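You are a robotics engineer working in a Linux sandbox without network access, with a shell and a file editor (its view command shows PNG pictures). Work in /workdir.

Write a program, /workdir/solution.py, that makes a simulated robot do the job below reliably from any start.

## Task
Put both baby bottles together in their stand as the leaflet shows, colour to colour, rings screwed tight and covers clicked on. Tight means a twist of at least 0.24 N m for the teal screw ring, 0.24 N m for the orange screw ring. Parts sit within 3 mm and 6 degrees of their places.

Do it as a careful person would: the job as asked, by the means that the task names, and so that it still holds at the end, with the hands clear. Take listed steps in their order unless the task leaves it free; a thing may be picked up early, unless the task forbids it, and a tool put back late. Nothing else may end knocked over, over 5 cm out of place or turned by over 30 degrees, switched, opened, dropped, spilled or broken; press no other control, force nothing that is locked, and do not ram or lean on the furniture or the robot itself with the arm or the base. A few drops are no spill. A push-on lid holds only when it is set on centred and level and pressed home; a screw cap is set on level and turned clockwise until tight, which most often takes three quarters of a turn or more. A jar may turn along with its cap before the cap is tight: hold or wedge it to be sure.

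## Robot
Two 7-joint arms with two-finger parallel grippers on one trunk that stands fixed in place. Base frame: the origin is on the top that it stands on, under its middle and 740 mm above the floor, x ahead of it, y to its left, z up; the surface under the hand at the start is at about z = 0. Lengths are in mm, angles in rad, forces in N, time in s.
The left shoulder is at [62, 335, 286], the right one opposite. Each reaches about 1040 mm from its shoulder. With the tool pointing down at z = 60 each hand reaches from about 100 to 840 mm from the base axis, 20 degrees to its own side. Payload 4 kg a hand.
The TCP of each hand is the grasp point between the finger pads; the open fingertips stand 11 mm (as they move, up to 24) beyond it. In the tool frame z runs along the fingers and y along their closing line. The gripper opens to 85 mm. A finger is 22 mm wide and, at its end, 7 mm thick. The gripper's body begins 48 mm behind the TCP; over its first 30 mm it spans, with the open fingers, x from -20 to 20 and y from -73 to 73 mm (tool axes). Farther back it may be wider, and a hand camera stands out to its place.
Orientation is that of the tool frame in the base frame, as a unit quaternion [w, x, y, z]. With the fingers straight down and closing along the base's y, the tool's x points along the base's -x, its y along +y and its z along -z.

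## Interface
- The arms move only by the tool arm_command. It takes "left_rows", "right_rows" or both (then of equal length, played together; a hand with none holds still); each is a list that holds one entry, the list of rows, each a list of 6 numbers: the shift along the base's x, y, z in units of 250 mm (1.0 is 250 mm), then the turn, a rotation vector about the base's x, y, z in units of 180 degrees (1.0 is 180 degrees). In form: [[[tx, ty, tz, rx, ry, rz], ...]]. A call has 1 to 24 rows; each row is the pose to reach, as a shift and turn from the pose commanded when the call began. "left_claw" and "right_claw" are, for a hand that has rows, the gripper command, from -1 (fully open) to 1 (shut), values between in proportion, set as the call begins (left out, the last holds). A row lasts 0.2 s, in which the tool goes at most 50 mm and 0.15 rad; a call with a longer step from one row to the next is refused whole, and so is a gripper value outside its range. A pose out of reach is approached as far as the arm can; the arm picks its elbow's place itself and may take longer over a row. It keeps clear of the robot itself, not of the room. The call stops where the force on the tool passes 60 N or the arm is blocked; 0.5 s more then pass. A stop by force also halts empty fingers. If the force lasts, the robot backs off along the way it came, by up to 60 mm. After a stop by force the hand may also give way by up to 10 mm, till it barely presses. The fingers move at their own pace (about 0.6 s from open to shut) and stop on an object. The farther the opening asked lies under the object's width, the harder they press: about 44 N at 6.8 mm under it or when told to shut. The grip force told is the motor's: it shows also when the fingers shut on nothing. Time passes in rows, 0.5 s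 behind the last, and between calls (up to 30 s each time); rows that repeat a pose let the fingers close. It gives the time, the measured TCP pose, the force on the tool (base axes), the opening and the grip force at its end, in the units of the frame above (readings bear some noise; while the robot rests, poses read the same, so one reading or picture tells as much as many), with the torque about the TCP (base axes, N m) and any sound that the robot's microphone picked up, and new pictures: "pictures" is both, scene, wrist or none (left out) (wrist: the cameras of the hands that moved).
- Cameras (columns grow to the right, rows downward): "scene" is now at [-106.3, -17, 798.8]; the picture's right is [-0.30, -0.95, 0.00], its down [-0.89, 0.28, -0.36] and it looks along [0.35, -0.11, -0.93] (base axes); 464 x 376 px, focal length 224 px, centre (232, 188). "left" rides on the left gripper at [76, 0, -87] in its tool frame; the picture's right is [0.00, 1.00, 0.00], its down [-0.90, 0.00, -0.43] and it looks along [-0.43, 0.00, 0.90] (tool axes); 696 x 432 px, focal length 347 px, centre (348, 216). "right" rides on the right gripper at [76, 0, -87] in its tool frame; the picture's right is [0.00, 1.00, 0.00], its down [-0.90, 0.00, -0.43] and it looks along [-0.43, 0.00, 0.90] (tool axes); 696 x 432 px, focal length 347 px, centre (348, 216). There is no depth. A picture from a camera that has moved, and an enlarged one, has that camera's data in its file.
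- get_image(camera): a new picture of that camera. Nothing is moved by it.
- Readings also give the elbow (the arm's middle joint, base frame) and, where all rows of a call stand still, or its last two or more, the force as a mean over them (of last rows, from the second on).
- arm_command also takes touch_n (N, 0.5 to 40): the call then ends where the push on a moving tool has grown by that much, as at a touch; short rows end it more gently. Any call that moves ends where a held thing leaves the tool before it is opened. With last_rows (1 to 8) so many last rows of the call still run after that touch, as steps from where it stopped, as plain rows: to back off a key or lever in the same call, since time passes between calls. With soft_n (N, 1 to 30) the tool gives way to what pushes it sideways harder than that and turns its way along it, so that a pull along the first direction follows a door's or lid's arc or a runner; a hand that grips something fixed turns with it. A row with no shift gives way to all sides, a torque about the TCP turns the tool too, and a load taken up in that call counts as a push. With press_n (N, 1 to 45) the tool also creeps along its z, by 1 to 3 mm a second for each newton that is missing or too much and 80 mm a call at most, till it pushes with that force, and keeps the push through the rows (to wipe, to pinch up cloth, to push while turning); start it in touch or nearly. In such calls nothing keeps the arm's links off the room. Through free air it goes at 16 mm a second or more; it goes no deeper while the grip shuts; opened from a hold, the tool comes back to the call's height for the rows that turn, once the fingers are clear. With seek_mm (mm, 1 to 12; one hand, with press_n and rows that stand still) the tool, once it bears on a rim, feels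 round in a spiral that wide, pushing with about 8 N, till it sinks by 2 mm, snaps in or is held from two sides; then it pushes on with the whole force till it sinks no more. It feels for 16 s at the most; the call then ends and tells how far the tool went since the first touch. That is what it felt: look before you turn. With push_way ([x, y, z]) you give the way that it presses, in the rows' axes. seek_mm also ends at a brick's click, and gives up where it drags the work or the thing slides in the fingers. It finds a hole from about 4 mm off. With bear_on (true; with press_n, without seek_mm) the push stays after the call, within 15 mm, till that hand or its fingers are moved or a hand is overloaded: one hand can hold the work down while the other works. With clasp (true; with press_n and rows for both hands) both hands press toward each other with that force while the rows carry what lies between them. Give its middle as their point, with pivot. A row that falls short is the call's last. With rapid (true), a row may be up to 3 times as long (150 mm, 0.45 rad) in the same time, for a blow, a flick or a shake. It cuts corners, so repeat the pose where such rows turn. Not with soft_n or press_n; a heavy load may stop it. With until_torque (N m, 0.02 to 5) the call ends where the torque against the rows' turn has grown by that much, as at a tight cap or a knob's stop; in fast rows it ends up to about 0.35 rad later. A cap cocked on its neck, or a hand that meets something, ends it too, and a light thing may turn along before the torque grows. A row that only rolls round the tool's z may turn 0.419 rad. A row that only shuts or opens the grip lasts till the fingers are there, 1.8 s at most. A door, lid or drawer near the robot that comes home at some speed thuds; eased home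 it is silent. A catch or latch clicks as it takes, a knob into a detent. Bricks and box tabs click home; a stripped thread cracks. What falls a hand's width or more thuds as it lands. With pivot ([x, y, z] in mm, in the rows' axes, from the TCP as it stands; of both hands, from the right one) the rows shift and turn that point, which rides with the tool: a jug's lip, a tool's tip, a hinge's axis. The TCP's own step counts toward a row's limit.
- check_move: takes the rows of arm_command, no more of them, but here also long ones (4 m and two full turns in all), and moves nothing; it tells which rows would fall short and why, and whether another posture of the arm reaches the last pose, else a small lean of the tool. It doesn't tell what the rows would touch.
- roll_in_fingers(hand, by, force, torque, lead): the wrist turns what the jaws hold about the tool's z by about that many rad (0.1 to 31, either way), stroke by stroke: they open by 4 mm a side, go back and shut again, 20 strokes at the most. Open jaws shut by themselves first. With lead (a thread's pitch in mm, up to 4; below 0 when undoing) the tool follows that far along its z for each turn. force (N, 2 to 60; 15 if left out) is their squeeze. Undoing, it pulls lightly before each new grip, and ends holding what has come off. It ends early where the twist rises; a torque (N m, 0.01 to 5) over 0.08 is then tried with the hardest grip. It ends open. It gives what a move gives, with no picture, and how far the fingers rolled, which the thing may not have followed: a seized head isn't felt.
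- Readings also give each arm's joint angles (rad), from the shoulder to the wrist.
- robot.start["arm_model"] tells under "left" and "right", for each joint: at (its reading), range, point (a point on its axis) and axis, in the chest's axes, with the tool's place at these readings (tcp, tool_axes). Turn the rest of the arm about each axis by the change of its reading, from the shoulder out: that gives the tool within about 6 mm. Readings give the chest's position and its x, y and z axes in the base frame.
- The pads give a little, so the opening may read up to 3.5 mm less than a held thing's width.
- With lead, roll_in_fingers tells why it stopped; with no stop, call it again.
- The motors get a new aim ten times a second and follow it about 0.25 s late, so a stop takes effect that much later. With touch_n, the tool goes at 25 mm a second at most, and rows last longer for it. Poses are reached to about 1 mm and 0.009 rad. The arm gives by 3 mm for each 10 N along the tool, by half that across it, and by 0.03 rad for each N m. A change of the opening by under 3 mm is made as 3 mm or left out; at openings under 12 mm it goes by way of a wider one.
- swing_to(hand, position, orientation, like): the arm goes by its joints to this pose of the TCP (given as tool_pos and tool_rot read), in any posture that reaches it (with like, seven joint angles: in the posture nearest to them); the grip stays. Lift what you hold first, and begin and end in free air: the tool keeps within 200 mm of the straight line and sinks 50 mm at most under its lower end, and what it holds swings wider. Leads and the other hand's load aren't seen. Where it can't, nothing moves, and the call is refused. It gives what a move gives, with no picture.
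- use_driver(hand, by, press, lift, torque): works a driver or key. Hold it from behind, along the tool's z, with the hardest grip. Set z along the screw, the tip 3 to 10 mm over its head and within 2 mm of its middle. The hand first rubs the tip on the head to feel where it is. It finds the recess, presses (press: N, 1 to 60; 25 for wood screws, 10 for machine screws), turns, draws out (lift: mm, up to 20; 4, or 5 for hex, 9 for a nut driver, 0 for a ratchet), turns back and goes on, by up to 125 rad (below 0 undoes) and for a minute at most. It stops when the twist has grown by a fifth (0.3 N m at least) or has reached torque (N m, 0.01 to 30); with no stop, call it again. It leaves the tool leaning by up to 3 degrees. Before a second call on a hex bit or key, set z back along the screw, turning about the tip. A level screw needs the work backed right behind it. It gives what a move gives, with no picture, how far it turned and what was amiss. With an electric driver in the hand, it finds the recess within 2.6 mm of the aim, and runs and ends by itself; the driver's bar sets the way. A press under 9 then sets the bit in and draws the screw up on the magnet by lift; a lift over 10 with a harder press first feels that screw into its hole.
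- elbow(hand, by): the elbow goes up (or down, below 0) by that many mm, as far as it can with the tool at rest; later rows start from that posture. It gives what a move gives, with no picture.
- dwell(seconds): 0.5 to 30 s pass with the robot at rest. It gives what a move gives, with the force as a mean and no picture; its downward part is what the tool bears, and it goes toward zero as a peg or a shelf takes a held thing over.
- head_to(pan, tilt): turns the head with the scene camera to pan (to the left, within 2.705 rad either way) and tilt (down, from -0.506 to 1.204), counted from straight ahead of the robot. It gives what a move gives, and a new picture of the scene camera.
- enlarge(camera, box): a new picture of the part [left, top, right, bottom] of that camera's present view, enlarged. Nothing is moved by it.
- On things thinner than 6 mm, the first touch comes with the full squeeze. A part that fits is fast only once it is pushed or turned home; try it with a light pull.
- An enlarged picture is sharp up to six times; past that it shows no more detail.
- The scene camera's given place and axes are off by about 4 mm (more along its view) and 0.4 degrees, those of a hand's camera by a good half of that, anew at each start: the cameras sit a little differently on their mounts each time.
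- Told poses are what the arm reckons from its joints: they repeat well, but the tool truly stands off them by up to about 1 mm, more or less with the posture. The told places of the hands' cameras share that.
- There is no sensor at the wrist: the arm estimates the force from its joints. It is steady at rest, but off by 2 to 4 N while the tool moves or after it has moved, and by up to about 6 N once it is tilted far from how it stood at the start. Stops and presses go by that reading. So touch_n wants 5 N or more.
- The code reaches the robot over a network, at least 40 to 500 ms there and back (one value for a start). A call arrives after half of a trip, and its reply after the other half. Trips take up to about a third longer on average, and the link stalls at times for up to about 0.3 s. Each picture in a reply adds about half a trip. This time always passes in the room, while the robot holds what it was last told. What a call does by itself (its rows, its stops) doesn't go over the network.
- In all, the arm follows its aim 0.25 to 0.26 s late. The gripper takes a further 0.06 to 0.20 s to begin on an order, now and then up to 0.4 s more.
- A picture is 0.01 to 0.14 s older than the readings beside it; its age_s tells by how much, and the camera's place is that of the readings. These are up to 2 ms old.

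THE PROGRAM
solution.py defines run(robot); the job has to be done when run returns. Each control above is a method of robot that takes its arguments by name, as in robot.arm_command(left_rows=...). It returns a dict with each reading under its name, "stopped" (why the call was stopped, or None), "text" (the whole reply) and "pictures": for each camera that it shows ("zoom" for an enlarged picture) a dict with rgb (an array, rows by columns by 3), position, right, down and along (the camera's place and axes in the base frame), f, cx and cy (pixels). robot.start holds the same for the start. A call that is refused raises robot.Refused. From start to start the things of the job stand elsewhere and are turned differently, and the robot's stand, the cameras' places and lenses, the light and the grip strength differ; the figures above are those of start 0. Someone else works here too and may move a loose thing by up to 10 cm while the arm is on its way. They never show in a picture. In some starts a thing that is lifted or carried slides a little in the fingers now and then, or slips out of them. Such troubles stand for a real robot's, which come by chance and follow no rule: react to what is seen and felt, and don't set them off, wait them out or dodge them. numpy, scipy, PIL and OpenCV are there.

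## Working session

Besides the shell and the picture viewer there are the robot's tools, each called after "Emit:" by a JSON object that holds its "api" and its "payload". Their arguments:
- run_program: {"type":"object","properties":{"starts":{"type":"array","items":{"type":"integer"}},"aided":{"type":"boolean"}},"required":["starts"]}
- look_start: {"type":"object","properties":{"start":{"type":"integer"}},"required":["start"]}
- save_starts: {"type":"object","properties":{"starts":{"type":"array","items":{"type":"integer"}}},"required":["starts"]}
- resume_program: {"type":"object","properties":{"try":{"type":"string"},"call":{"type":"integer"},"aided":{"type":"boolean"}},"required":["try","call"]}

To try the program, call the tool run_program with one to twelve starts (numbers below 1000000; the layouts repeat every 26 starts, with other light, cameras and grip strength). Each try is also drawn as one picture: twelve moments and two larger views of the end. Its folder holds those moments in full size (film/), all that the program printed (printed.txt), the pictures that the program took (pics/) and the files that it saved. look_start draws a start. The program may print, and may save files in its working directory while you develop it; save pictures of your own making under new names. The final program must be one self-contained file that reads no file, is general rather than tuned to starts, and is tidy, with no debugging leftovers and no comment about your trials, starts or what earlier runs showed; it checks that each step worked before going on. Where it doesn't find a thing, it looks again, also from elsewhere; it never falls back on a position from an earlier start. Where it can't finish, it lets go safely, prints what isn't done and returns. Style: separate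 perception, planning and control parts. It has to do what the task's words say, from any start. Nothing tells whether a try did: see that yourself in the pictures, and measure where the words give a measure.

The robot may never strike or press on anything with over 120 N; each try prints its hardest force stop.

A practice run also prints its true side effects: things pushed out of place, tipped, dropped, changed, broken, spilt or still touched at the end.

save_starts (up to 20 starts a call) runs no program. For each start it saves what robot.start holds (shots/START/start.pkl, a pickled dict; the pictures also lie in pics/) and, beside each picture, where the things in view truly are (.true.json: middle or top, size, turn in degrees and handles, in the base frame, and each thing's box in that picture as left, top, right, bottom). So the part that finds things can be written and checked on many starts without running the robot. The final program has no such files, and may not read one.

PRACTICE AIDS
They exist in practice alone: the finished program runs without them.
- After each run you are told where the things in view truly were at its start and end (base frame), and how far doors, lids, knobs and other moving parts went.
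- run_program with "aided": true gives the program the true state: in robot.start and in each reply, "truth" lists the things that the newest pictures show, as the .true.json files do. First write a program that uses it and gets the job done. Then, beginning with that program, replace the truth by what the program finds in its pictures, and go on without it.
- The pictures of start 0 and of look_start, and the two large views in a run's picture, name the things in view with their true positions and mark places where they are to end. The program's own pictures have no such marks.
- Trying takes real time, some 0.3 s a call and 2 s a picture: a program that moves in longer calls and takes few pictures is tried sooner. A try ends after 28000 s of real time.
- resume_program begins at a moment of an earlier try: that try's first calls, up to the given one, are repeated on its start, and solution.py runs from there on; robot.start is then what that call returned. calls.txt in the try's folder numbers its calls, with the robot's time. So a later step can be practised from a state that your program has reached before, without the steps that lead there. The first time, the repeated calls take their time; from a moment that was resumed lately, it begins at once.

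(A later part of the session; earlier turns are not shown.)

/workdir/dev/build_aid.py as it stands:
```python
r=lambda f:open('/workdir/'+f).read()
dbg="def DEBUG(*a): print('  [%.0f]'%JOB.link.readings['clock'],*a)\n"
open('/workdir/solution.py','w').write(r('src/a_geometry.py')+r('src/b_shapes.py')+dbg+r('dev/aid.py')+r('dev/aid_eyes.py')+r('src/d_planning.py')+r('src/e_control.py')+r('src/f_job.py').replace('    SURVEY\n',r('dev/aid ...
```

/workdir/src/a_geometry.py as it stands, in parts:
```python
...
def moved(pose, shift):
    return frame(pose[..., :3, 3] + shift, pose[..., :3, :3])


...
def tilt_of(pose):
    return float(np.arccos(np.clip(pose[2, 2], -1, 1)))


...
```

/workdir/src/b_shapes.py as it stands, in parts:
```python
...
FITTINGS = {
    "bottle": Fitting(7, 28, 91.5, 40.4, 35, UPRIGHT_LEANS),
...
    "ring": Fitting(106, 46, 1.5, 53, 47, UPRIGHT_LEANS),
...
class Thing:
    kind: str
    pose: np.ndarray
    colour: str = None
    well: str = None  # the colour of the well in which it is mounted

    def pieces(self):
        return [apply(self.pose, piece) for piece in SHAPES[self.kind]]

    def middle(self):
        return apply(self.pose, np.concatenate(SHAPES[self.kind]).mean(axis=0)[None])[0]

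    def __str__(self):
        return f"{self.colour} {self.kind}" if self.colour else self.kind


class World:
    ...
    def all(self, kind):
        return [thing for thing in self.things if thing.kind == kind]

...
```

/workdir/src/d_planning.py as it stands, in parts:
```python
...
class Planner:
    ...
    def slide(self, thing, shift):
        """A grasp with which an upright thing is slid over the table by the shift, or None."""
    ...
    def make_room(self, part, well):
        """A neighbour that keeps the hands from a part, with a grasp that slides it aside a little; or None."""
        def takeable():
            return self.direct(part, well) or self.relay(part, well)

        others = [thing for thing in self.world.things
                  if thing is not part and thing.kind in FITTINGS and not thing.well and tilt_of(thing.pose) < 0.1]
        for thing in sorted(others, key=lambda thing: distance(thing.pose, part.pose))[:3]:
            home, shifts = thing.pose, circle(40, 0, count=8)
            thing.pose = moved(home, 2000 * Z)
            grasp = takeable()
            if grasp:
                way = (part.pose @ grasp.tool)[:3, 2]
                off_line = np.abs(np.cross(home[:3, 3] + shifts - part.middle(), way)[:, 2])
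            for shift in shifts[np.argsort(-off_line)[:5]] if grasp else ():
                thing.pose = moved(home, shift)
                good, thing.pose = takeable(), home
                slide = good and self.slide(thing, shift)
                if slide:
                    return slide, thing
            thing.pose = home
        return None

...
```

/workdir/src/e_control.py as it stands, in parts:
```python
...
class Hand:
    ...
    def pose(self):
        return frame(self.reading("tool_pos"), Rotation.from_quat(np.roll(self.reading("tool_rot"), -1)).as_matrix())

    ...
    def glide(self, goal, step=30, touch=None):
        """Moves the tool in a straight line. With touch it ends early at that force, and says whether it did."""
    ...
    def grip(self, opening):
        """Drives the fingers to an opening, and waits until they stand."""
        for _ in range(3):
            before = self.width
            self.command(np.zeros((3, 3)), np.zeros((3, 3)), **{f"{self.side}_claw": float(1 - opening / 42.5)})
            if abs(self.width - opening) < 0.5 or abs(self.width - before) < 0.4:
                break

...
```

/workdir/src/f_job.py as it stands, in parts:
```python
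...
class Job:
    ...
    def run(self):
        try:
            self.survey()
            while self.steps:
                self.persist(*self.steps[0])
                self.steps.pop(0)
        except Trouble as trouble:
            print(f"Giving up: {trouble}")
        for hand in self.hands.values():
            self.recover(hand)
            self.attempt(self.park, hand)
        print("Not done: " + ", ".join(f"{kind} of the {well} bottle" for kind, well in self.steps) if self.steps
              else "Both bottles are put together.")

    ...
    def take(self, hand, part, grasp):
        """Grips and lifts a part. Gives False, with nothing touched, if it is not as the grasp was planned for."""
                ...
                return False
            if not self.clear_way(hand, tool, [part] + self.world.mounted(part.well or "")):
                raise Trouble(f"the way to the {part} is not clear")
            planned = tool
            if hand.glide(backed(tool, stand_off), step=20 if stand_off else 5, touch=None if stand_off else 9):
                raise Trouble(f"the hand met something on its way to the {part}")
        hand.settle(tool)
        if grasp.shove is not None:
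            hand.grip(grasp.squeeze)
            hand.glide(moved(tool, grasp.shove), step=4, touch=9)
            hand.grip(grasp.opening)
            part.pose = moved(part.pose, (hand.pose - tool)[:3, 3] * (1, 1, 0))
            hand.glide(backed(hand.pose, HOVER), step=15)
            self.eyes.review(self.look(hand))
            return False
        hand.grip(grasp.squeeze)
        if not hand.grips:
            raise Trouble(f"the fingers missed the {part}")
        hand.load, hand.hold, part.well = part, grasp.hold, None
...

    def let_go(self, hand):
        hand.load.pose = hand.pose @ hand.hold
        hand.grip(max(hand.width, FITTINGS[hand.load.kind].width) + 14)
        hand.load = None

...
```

```bash
cd /workdir; python3 - <<'EOF'
p='/workdir/src/b_shapes.py'; s=open(p).read()
s=s.replace('''in which it is mounted
''','''in which it is mounted
    home: np.ndarray = None  # where it stood before it was slid aside
''')
open(p,'w').write(s)
p='/workdir/src/d_planning.py'; s=open(p).read()
s=s.replace('''        others = [thing for thing in self.world.things
                  if thing is not part and thing.kind in FITTINGS and not thing.well and tilt_of(thing.pose) < 0.1]
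''','''        others = [thing for thing in self.world.things if thing is not part and thing.kind in FITTINGS
                  and not thing.well and thing.home is None and tilt_of(thing.pose) < 0.1]
''')
open(p,'w').write(s)
p='/workdir/src/f_job.py'; s=open(p).read()
s=s.replace('''            hand.grip(grasp.squeeze)
            hand.glide(moved(tool, grasp.shove), step=4, touch=9)
''','''            part.home = part.pose[:3, 3]
            hand.grip(grasp.squeeze)
            hand.glide(moved(tool, grasp.shove), step=4, touch=9)
''')
s=s.replace('''                self.steps.pop(0)
''','''                self.steps.pop(0)
            for holder in self.world.all("holder"):
                self.slide_home(holder)
''')
s=s.replace('''    def let_go(self''','''    def slide_home(self, thing):
        grasp = thing.home is not None and self.planner.slide(thing, thing.home - thing.pose[:3, 3])
        if grasp:
            self.take(self.hands[grasp.side], thing, grasp)

    def let_go(self''')
open(p,'w').write(s)
EOF
python3 dev/build_aid.py
```

```text
(no output)
```

Emit:
{"api": "run_program", "payload": {"starts": [8,20,3], "aided": true}}

```text
start 8: the program ran to its end; ended at 36 s after 33 calls; force stops 0; side effects: none; picture: runs/024_start8/film.png
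truly, at the start (base frame, mm): bottle stand middle [537.0, 125.0, 17.0], turned 17.0 degrees; teal star bottle middle [695.0, 9.0, 53.0], turned -133.0 degrees; vent tube middle [982.0, 25.0, 12.0], turned -164.0 degrees; bottle teat middle [820.0, -127.0, 18.0], turned -142.0 degrees; orange star bottle middle [387.0, 175.0, 53.0], turned 114.0 degrees; vent tube middle [251.0, 175.0, 12.0], turned 123.0 degrees; bottle teat middle [378.0, -36.0, 18.0], turned 48.0 degrees; teal screw ring middle [484.0, -65.0, 10.0], turned 5.0 degrees; teal bottle cover middle [692.0, 127.0, 24.0], turned 108.0 degrees; orange screw ring middle [273.0, -38.0, 10.0], turned -154.0 degrees; orange bottle cover middle [288.0, 49.0, 24.0], turned -64.0 degrees; bottle leaflet middle [492.0, -283.0, 133.0], turned -171.0 degrees; tube holder middle [140.0, 25.0, 33.0], turned 90.0 degrees
truly, at the end (base frame, mm): bottle stand middle [537.0, 125.0, 17.0], turned 17.0 degrees; teal star bottle middle [696.0, 10.0, 53.0], turned -146.0 degrees; vent tube middle [982.0, 25.0, 12.0], turned -164.0 degrees; bottle teat middle [820.0, -127.0, 18.0], turned -142.0 degrees; orange star bottle middle [387.0, 175.0, 53.0], turned 114.0 degrees; vent tube middle [251.0, 175.0, 12.0], turned 123.0 degrees; bottle teat middle [378.0, -36.0, 18.0], turned 48.0 degrees; teal screw ring middle [484.0, -65.0, 10.0], turned 5.0 degrees; teal bottle cover middle [692.0, 127.0, 24.0], turned 108.0 degrees; orange screw ring middle [273.0, -38.0, 10.0], turned -154.0 degrees; orange bottle cover middle [288.0, 49.0, 24.0], turned -64.0 degrees
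  [19] NEW {'name': 'tube holder', 'centre': [860.0, 25.0, 33.0], 'size': [60.0, 60.0, 66.0], 'yaw': 90.0, 'tilt': 0, 'foot_top_z': [0.0, 66.0]}
28 s: the teal bottle slipped out of the right hand
28 s: the teal bottle is no longer in the right hand
34 s: not found
35 s: not found
35 s: not found
35 s: not found
35 s: not found
Giving up: the bottle of the teal bottle would not go in place
Not done: bottle of the teal bottle, bottle of the orange bottle, vent of the teal bottle, vent of the orange bottle, teat of the teal bottle, teat of the orange bottle, ring of the teal bottle, ring of the orange bottle, cover of the teal bottle, cover of the orange bottle

start 20: the program ran to its end; ended at 140 s after 113 calls; force stops 0; side effects: none; picture: runs/024_start20/film.png
truly, at the start (base frame, mm): bottle stand middle [412.0, 206.0, 17.0], turned 115.0 degrees; teal star bottle middle [467.0, 32.0, 53.0], turned -110.0 degrees; vent tube middle [648.0, -67.0, 12.0], turned 119.0 degrees; bottle teat middle [451.0, -49.0, 18.0], turned -130.0 degrees; orange star bottle middle [592.0, 186.0, 53.0], turned 43.0 degrees; vent tube middle [246.0, -72.0, 12.0], turned 105.0 degrees; bottle teat middle [169.0, -160.0, 18.0], turned -3.0 degrees; teal screw ring middle [707.0, 77.0, 10.0], turned -168.0 degrees; teal bottle cover middle [974.0, -34.0, 24.0], turned 131.0 degrees; orange screw ring middle [367.0, 38.0, 10.0], turned -72.0 degrees; orange bottle cover middle [110.0, 173.0, 24.0], turned 60.0 degrees; bottle leaflet middle [454.0, -277.0, 133.0], turned 173.0 degrees; tube holder middle [140.0, 25.0, 33.0], turned 90.0 degrees
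truly, at the end (base frame, mm): bottle stand middle [412.0, 206.0, 17.0], turned 115.0 degrees; teal star bottle middle [431.0, 163.0, 61.0], turned -95.0 degrees; vent tube middle [648.0, -67.0, 12.0], turned 119.0 degrees; bottle teat middle [451.0, -49.0, 18.0], turned -130.0 degrees; orange star bottle middle [761.0, 198.0, 27.0], turned 95.0 degrees; vent tube middle [246.0, -72.0, 12.0], turned 105.0 degrees; bottle teat middle [169.0, -160.0, 18.0], turned -3.0 degrees; teal screw ring middle [707.0, 77.0, 10.0], turned -168.0 degrees; teal bottle cover middle [974.0, -34.0, 24.0], turned 131.0 degrees; orange screw ring middle [367.0, 38.0, 10.0], turned -72.0 degrees; orange bottle cover middle [110.0, 173.0, 24.0], turned 60.0 degrees
19, 0.497, 2.477] [256. 256. 256. 256. 255. 255. 255. 254. 254.] [108. 108. 108. 107. 107. 107. 107. 106. 106.]
62 s: the orange bottle slipped out of the left hand
62 s: the orange bottle is no longer in the left hand
  [63] NEW {'name': 'orange star bottle', 'centre': [761.0, 198.0, 27.0], 'size': [54.0, 54.0, 106.0], 'yaw': 95.0, 'tilt': 90, 'foot_top_z': [-5.0, 58.0]}
  [68] TIPPED {'name': 'orange star bottle', 'centre': [761.0, 198.0, 27.0], 'size': [54.0, 54.0, 106.0], 'yaw': 95.0, 'tilt': 90, 'foot_top_z': [-5.0, 58.0]}
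  [70] TIPPED {'name': 'orange star bottle', 'centre': [761.0, 198.0, 27.0], 'size': [54.0, 54.0, 106.0], 'yaw': 95.0, 'tilt': 90, 'foot_top_z': [-5.0, 58.0]}
76 s: the fingers missed the orange bottle
  [82] TIPPED {'name': 'orange star bottle', 'centre': [761.0, 198.0, 27.0], 'size': [54.0, 54.0, 106.0], 'yaw': 95.0, 'tilt': 90, 'foot_top_z': [-5.0, 58.0]}
  [84] TIPPED {'name': 'orange star bottle', 'centre': [761.0, 198.0, 27.0], 'size': [54.0, 54.0, 106.0], 'yaw': 95.0, 'tilt': 90, 'foot_top_z': [-5.0, 58.0]}
90 s: the fingers missed the orange bottle
  [98] TIPPED {'name': 'orange star bottle', 'centre': [761.0, 198.0, 27.0], 'size': [54.0, 54.0, 106.0], 'yaw': 95.0, 'tilt': 90, 'foot_top_z': [-5.0, 58.0]}
  [99] TIPPED {'name': 'orange star bottle', 'centre': [761.0, 198.0, 27.0], 'size': [54.0, 54.0, 106.0], 'yaw': 95.0, 'tilt': 90, 'foot_top_z': [-5.0, 58.0]}
103 s: the fingers missed the orange bottle
  [111] TIPPED {'name': 'orange star bottle', 'centre': [761.0, 198.0, 27.0], 'size': [54.0, 54.0, 106.0], 'yaw': 95.0, 'tilt': 90, 'foot_top_z': [-5.0, 58.0]}
  [112] TIPPED {'name': 'orange star bottle', 'centre': [761.0, 198.0, 27.0], 'size': [54.0, 54.0, 106.0], 'yaw': 95.0, 'tilt': 90, 'foot_top_z': [-5.0, 58.0]}
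118 s: the fingers missed the orange bottle
  [125] TIPPED {'name': 'orange star bottle', 'centre': [761.0, 198.0, 27.0], 'size': [54.0, 54.0, 106.0], 'yaw': 95.0, 'tilt': 90, 'foot_top_z': [-5.0, 58.0]}
  [126] TIPPED {'name': 'orange star bottle', 'centre': [761.0, 198.0, 27.0], 'size': [54.0, 54.0, 106.0], 'yaw': 95.0, 'tilt': 90, 'foot_top_z': [-5.0, 58.0]}
130 s: the fingers missed the orange bottle
Giving up: the bottle of the orange bottle would not go in place
Not done: bottle of the orange bottle, vent of the teal bottle, vent of the orange bottle, teat of the teal bottle, teat of the orange bottle, ring of the teal bottle, ring of the orange bottle, cover of the teal bottle, cover of the orange bottle

start 3: the program ran to its end; ended at 785 s after 546 calls; force stops 0; side effects: none; picture: runs/024_start3/film.png
truly, at the start (base frame, mm): bottle stand middle [610.0, -57.0, 17.0], turned 176.0 degrees; teal star bottle middle [482.0, -317.0, 53.0], turned 173.0 degrees; vent tube middle [337.0, -57.0, 12.0], turned 32.0 degrees; bottle teat middle [305.0, -182.0, 18.0], turned 45.0 degrees; orange star bottle middle [594.0, -171.0, 53.0], turned -109.0 degrees; vent tube middle [720.0, -227.0, 12.0], turned -31.0 degrees; bottle teat middle [821.0, -108.0, 18.0], turned -100.0 degrees; teal screw ring middle [493.0, -195.0, 10.0], turned -31.0 degrees; teal bottle cover middle [444.0, 32.0, 24.0], turned 173.0 degrees; orange screw ring middle [1001.0, -168.0, 10.0], turned 48.0 degrees; orange bottle cover middle [599.0, 51.0, 24.0], turned 17.0 degrees; bottle leaflet middle [721.0, 231.0, 133.0], turned 3.0 degrees; tube holder middle [240.0, -25.0, 33.0], turned -90.0 degrees
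truly, at the end (base frame, mm): bottle stand middle [611.0, -57.0, 17.0], turned 176.0 degrees; teal star bottle middle [660.0, -60.0, 61.0], turned 20.0 degrees; vent tube middle [564.0, -53.0, 74.0], turned -85.0 degrees; bottle teat middle [564.0, -53.0, 133.0], turned -51.0 degrees; orange star bottle middle [564.0, -53.0, 61.0], turned 140.0 degrees; vent tube middle [660.0, -60.0, 74.0], turned -80.0 degrees; bottle teat middle [660.0, -60.0, 133.0], turned 115.0 degrees; teal screw ring middle [660.0, -60.0, 111.0], turned 101.0 degrees; teal bottle cover middle [660.0, -60.0, 133.0], turned 127.0 degrees; orange screw ring middle [564.0, -53.0, 111.0], turned 69.0 degrees; orange bottle cover middle [564.0, -53.0, 133.0], turned 17.0 degrees
25  0.3 ] [-0.5  1.9  0.1] 25.0 24.8 53.4 52.3
  [397] twist 0.23 0.17600000000000002 [ 0.35  0.27 -0.25] [-0.02 -0.2   0.12] [-1.7  1.1 -1.3] 25.8 22.9 51.5 51.9
  [408] twist 0.29 0.17600000000000002 [ 0.37  0.46 -0.43] [ 0.22 -0.18  0.2 ] [-1.3  0.5  1.4] 25.5 26.4 53.4 52.6
  [412] twist 0.29 0.17600000000000002 [ 0.51  0.35 -0.41] [ 0.31 -0.2   0.21] [-1.2  0.7  0.1] 26.0 25.5 53.4 52.6
  [416] twist 0.29 0.17600000000000002 [ 0.71  0.08 -0.08] [ 0.    0.07 -0.16] [-1.3  1.1  0.6] 25.4 24.8 53.4 52.3
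  [420] twist 0.29 0.17600000000000002 [0.46 0.47 0.09] [ 0.22 -0.03 -0.32] [-1.8  0.9  1.5] 25.5 23.8 53.4 51.9
  [431] twist 0.29 0.17600000000000002 [ 0.71 -0.14 -0.13] [-0.16  0.15  0.1 ] [-0.3  1.2 -0.7] 25.5 26.4 53.4 52.6
  [435] twist 0.29 0.17600000000000002 [ 0.68 -0.1  -0.45] [-0.03 -0.03  0.22] [-1.2  1.9 -1.2] 25.6 25.4 53.4 52.6
  [439] twist 0.29 0.17600000000000002 [0.69 0.06 0.18] [-0.13 -0.27 -0.52] [-0.7  1.  -0.4] 25.7 25.4 53.4 52.3
  [443] twist 0.29 0.17600000000000002 [ 0.77 -0.23  0.06] [-0.28  0.19 -0.26] [-1.9  1.2 -1. ] 25.8 24.3 53.4 51.9
  [452] twist 0.49 0.17600000000000002 [ 0.35  0.3  -0.71] [ 0.25 -0.03  0.25] [-1.9  1.9 -0.7] 25.3 25.8 53.4 52.6
The teal ring took a twist of 0.49 N m.
470 s: the ring of the teal bottle is in place
  [506] mounted orange ring [563.0, -53.0, 116.0] 0 3.0 [-94.0]
  [549] stroke [[0.0, 135.5], [0.9, 136.3], [1.7, 135.7], [2.6, 135.1], [3.5, 132.7], [4.3, 131.9], [5.2, 131.4]] 130.12797402824924
549 s: no room to turn the ring
  [587] stroke [[0.0, 132.5], [0.9, 133.5], [1.7, 133.0], [2.6, 132.5], [3.5, 129.8], [4.3, 129.1], [5.2, 128.9]] 130.12797402824924
  [606] stroke [[0.0, 132.5], [0.9, 133.5], [1.7, 133.0], [2.6, 132.5], [3.5, 129.8], [4.3, 129.1], [5.2, 128.9], [6.1, 129.2]] 130.12797402824924
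  [607] mounted orange ring [564.0, -52.0, 111.0] 0 76.0 [147.0]
  [661] twist 0.41 0.63 [-0.05 -0.15 -1.06] [0.13 0.1  0.62] [-4.4  0.4 -1.2] 26.0 25.5 53.0 52.3
  [665] twist 0.55 0.63 [ 0.27 -0.59 -1.1 ] [0.04 0.32 0.48] [-4.7  0.  -2.8] 26.0 25.4 52.6 52.3
The orange ring took a twist of 0.55 N m.
688 s: the ring of the orange bottle is in place
  [724] mounted teal cover [660.0, -60.0, 134.0] 0 127.0 [20.0]
  [737] click 156.38646796935666 ['snap']
737 s: the cover of the teal bottle is in place
  [766] mounted orange cover [564.0, -54.0, 134.0] 0 17.0 [141.0]
  [778] click 156.18646796935667 ['snap', 'snap']
778 s: the cover of the orange bottle is in place
Both bottles are put together.
```

```bash
cd /workdir; ls; ls src dev; wc -l src/*
```

```text
dev
pics
runs
shots
solution.py
src
start0
view
dev:
aid.py
aid_eyes.py
aid_survey.txt
body.py
build_aid.py
common.py
kin0.py
kin1.py
lib0.py
list.py
mont.py
offline.py
ortho.py
sol_aided_020.py
t.py
t_plan.py
t_steady.py
truth.py
views.py

src:
a_geometry.py
b_shapes.py
d_planning.py
e_control.py
f_job.py
   89 src/a_geometry.py
  113 src/b_shapes.py
  560 src/d_planning.py
  133 src/e_control.py
  402 src/f_job.py
 1297 total
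```

```bash
cd /workdir; cat src/a_geometry.py src/b_shapes.py
```

```text
"""Puts two baby bottles together in their stand.

The file has five parts: geometry and the shapes of the things, perception, planning, control, and the job.
Lengths are in mm, angles in rad, forces in N. A pose is a 4 x 4 matrix.
"""
import itertools
from contextlib import contextmanager
from dataclasses import dataclass, replace

import cv2
import numpy as np
from scipy import ndimage
from scipy.spatial.transform import Rotation

# ======================================================================================================================
# Geometry
# ======================================================================================================================

X, Y, Z = np.eye(3)
ORIGIN = np.zeros(3)


def unit(v):
    v = np.asarray(v, float)
    return v / np.maximum(np.linalg.norm(v, axis=-1, keepdims=True), 1e-12)


def rot_about(axis, angle):
    """Rotation matrices about one unit axis, for an angle or an array of angles."""
    x, y, z = axis
    k = np.array([[0, -z, y], [z, 0, -x], [-y, x, 0.0]])
    angle = np.asarray(angle, float)[..., None, None]
    return np.eye(3) + np.sin(angle) * k + (1 - np.cos(angle)) * (k @ k)


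def frame(pos=ORIGIN, rot=np.eye(3)):
    pos, rot = np.asarray(pos, float), np.asarray(rot, float)
    pose = np.zeros(np.broadcast_shapes(pos.shape[:-1], rot.shape[:-2]) + (4, 4))
    pose[..., :3, :3], pose[..., :3, 3], pose[..., 3, 3] = rot, pos, 1
    return pose


def turn(axis, angle):
    return frame(ORIGIN, rot_about(axis, angle))


def moved(pose, shift):
    return frame(pose[..., :3, 3] + shift, pose[..., :3, :3])


def backed(tool, distance):
    """A tool pose drawn back along its fingers."""
    return moved(tool, -distance * tool[..., :3, 2])


def apply(pose, points):
    return points @ np.swapaxes(pose[..., :3, :3], -1, -2) + pose[..., None, :3, 3]


def along(pos, axis):
    """The pose with z along the axis and y level."""
    axis = unit(axis)
    side = unit(np.cross(Z, axis)) if abs(axis[2]) < 0.99999 else Y
    side = unit(side - axis * (side @ axis))
    return frame(pos, np.c_[np.cross(side, axis), side, axis])


def tilt_of(pose):
    return float(np.arccos(np.clip(pose[2, 2], -1, 1)))


def distance(a, b):
    return float(np.linalg.norm(a[:3, 3] - b[:3, 3]))


def circle(radius, height, x=0.0, y=0.0, count=48):
    angle = np.linspace(0, 2 * np.pi, count, endpoint=False)
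    return np.c_[x + radius * np.cos(angle), y + radius * np.sin(angle), np.full(count, float(height))]


def lathe(*profile, x=0.0):
    """Points of a convex body of revolution, from pairs of radius and height."""
    return np.concatenate([circle(radius, height, x) for radius, height in profile])


def box(xs, ys, zs):
    return np.array([(x, y, z) for x in xs for y in ys for z in zs], float)


# ======================================================================================================================
# The things. Each is a union of convex pieces, with its origin in the middle of its lower end and z along its axis.
# ======================================================================================================================

COLOURS = ("teal", "orange")
WELLS = {"teal": -48.0, "orange": 48.0}  # along the stand's x, which points to its rounder end
ORDER = ("bottle", "vent", "teat", "ring", "cover")

PLATE = np.concatenate([circle(r, h, x, y) for h in (0, 6) for r, x, s in ((20, -70, 22), (40, 50, 2)) for y in (s, -s)])
SHAPES = {
    "stand": [PLATE] + [lathe((32.5, 6), (32.5, 34), x=x) for x in WELLS.values()],
    "bottle": [lathe((25, 0), (27, 3), (27, 78), (26.3, 84.5), (20.2, 90.3)), lathe((20.4, 90.3), (20.4, 106.3))],
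    "vent": [lathe((3.5, 0), (3.5, 70)), lathe((3.5, 70), (14.5, 85.5), (16, 88.5), (16, 91.5)),
             lathe((19.2, 91.5), (19.2, 94)), lathe((8.5, 94), (8.5, 103), (7, 106))],
    "teat": [lathe((19.2, 0), (19.2, 2.5)), lathe((14.8, 2.5), (14.8, 8.5), (13, 14.5), (6, 20)),
             lathe((5.2, 20), (5.7, 31), (5.3, 33.3), (3, 35.7))],
    "ring": [lathe((26.5, 0), (26.5, 8.5)), lathe((24.2, 8.5), (24.2, 18.4), (22.3, 20.4))],
    "cover": [lathe((26.7, 0), (26.7, 15), (26, 25), (24.7, 30), (20.5, 41), (14, 45.5), (4, 47))],
    "holder": [lathe((30, 0), (30, 5)), lathe((8, 5), (8, 66))],
    "leaflet": [np.r_[box((-210, 210), (-96, 96), (0,)), box((-210, 210), (0,), (265,))]],
}


@dataclass(frozen=True)
class Fitting:
    """How a kind of part is gripped and where it goes."""
    seat: float  # height of its origin above the table when it is set on
    entry: float  # how far it is lowered into or over what lies under it
    grip_at: float  # height on the part of the lowest point of the fingers
    width: float  # its width there
    squeeze: float  # the opening asked to hold it
    leans: tuple  # angles between the fingers and its axis, the best first
    depth: float = 5  # how far inside the pads' edges its axis runs


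UPRIGHT_LEANS = (0, 0.3, -0.3, 0.6, -0.6, 0.8, 0.95, 1.1)
FITTINGS = {
    "bottle": Fitting(7, 28, 91.5, 40.4, 35, UPRIGHT_LEANS),
    "vent": Fitting(21, 94, 79.5, 38.4, 33, (-0.7, -0.9, -0.5, -1.1, 1.2, 1.4, -0.3), 10),
    "teat": Fitting(115, 13, 3.5, 29.6, 21, UPRIGHT_LEANS),
    "ring": Fitting(106, 46, 1.5, 53, 47, UPRIGHT_LEANS),
    "cover": Fitting(109.5, 43, 2.5, 53.4, 48.5, UPRIGHT_LEANS),
    "holder": Fitting(0, 0, 30, 16, 11, UPRIGHT_LEANS),
}
RING_TIGHT = 100.4  # height of a ring that is screwed home
RING_LEDGE = 8.5
RIM = 113.3  # height of a bottle's rim in the stand


@dataclass(eq=False)
class Thing:
    kind: str
    pose: np.ndarray
    colour: str = None
    well: str = None  # the colour of the well in which it is mounted
    home: np.ndarray = None  # where it stood before it was slid aside

    def pieces(self):
        return [apply(self.pose, piece) for piece in SHAPES[self.kind]]

    def middle(self):
        return apply(self.pose, np.concatenate(SHAPES[self.kind]).mean(axis=0)[None])[0]

    def __str__(self):
        return f"{self.colour} {self.kind}" if self.colour else self.kind


class World:
    """What is known of the table: its things, and its edges that may have a wall."""

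    def __init__(self):
        self.things = []
        self.edges = []  # (outward normal, offset, may have a wall)

    def all(self, kind):
        return [thing for thing in self.things if thing.kind == kind]

    def loose(self, kind, colour):
        return [thing for thing in self.all(kind) if not thing.well and thing.colour in (None, colour)]

    def mounted(self, well):
        return [thing for thing in self.things if thing.well == well]

    def seat(self, kind, well):
        """The pose at which a part is set on."""
        stack = self.mounted(well)
        if stack:
            x, y = max(stack, key=lambda thing: ORDER.index(thing.kind)).pose[:2, 3]
        else:
            x, y, _ = apply(self.all("stand")[0].pose, WELLS[well] * X[None])[0]
        return frame([x, y, FITTINGS[kind].seat])


def finger_tip(width):
    """How far the fingertips stand beyond the TCP."""
    return 24.3 - 57.15 * (1 - np.sqrt(1 - (width / 114.3 - 0.1) ** 2))


def gripper_pieces(width):
    """The hand in the tool frame, as groups of balls (x, y, z, radius)."""
    tip, half = finger_tip(width), width / 2
    crank = 0.58 - np.arcsin((half - 5.7) / 57.15)
    pivot = np.array([half + 7.5, tip - 44.5])
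    heel, knuckle = pivot + (18, -6.5), np.array([30.6 + 31.7 * np.cos(crank), -83.5 + 31.7 * np.sin(crank)])
    pad = [(x, half + y, tip - z, r) for x in (-7, 7) for y, z, r in ((3.6, 4, 3.6), (4, 13, 4), (5, 23, 5), (6, 33, 6))]
    links = [(x, *(a + t * (b - a)), 9) for x in (-6, 6)
             for a, b, steps in ((heel, knuckle, (0, 0.5, 1)), (pivot, np.array([13.2, -77.5]), (0, 0.4))) for t in steps]
    body = [(0, 16, -68, 20), (0, -16, -68, 20), (0, 0, -105, 39), (0, 0, -140, 40), (0, 0, -195, 46), (0, 0, -250, 48),
            (-42, 0, -90, 16), (-42, 0, -114, 16), (81, 0, -99, 25), (60, 20, -146, 29), (60, -20, -146, 29)]
    mirror = np.array([1, -1, 1, 1])
    return [np.array(pad), pad * mirror, np.array(links), links * mirror, np.array(body, float)]
```

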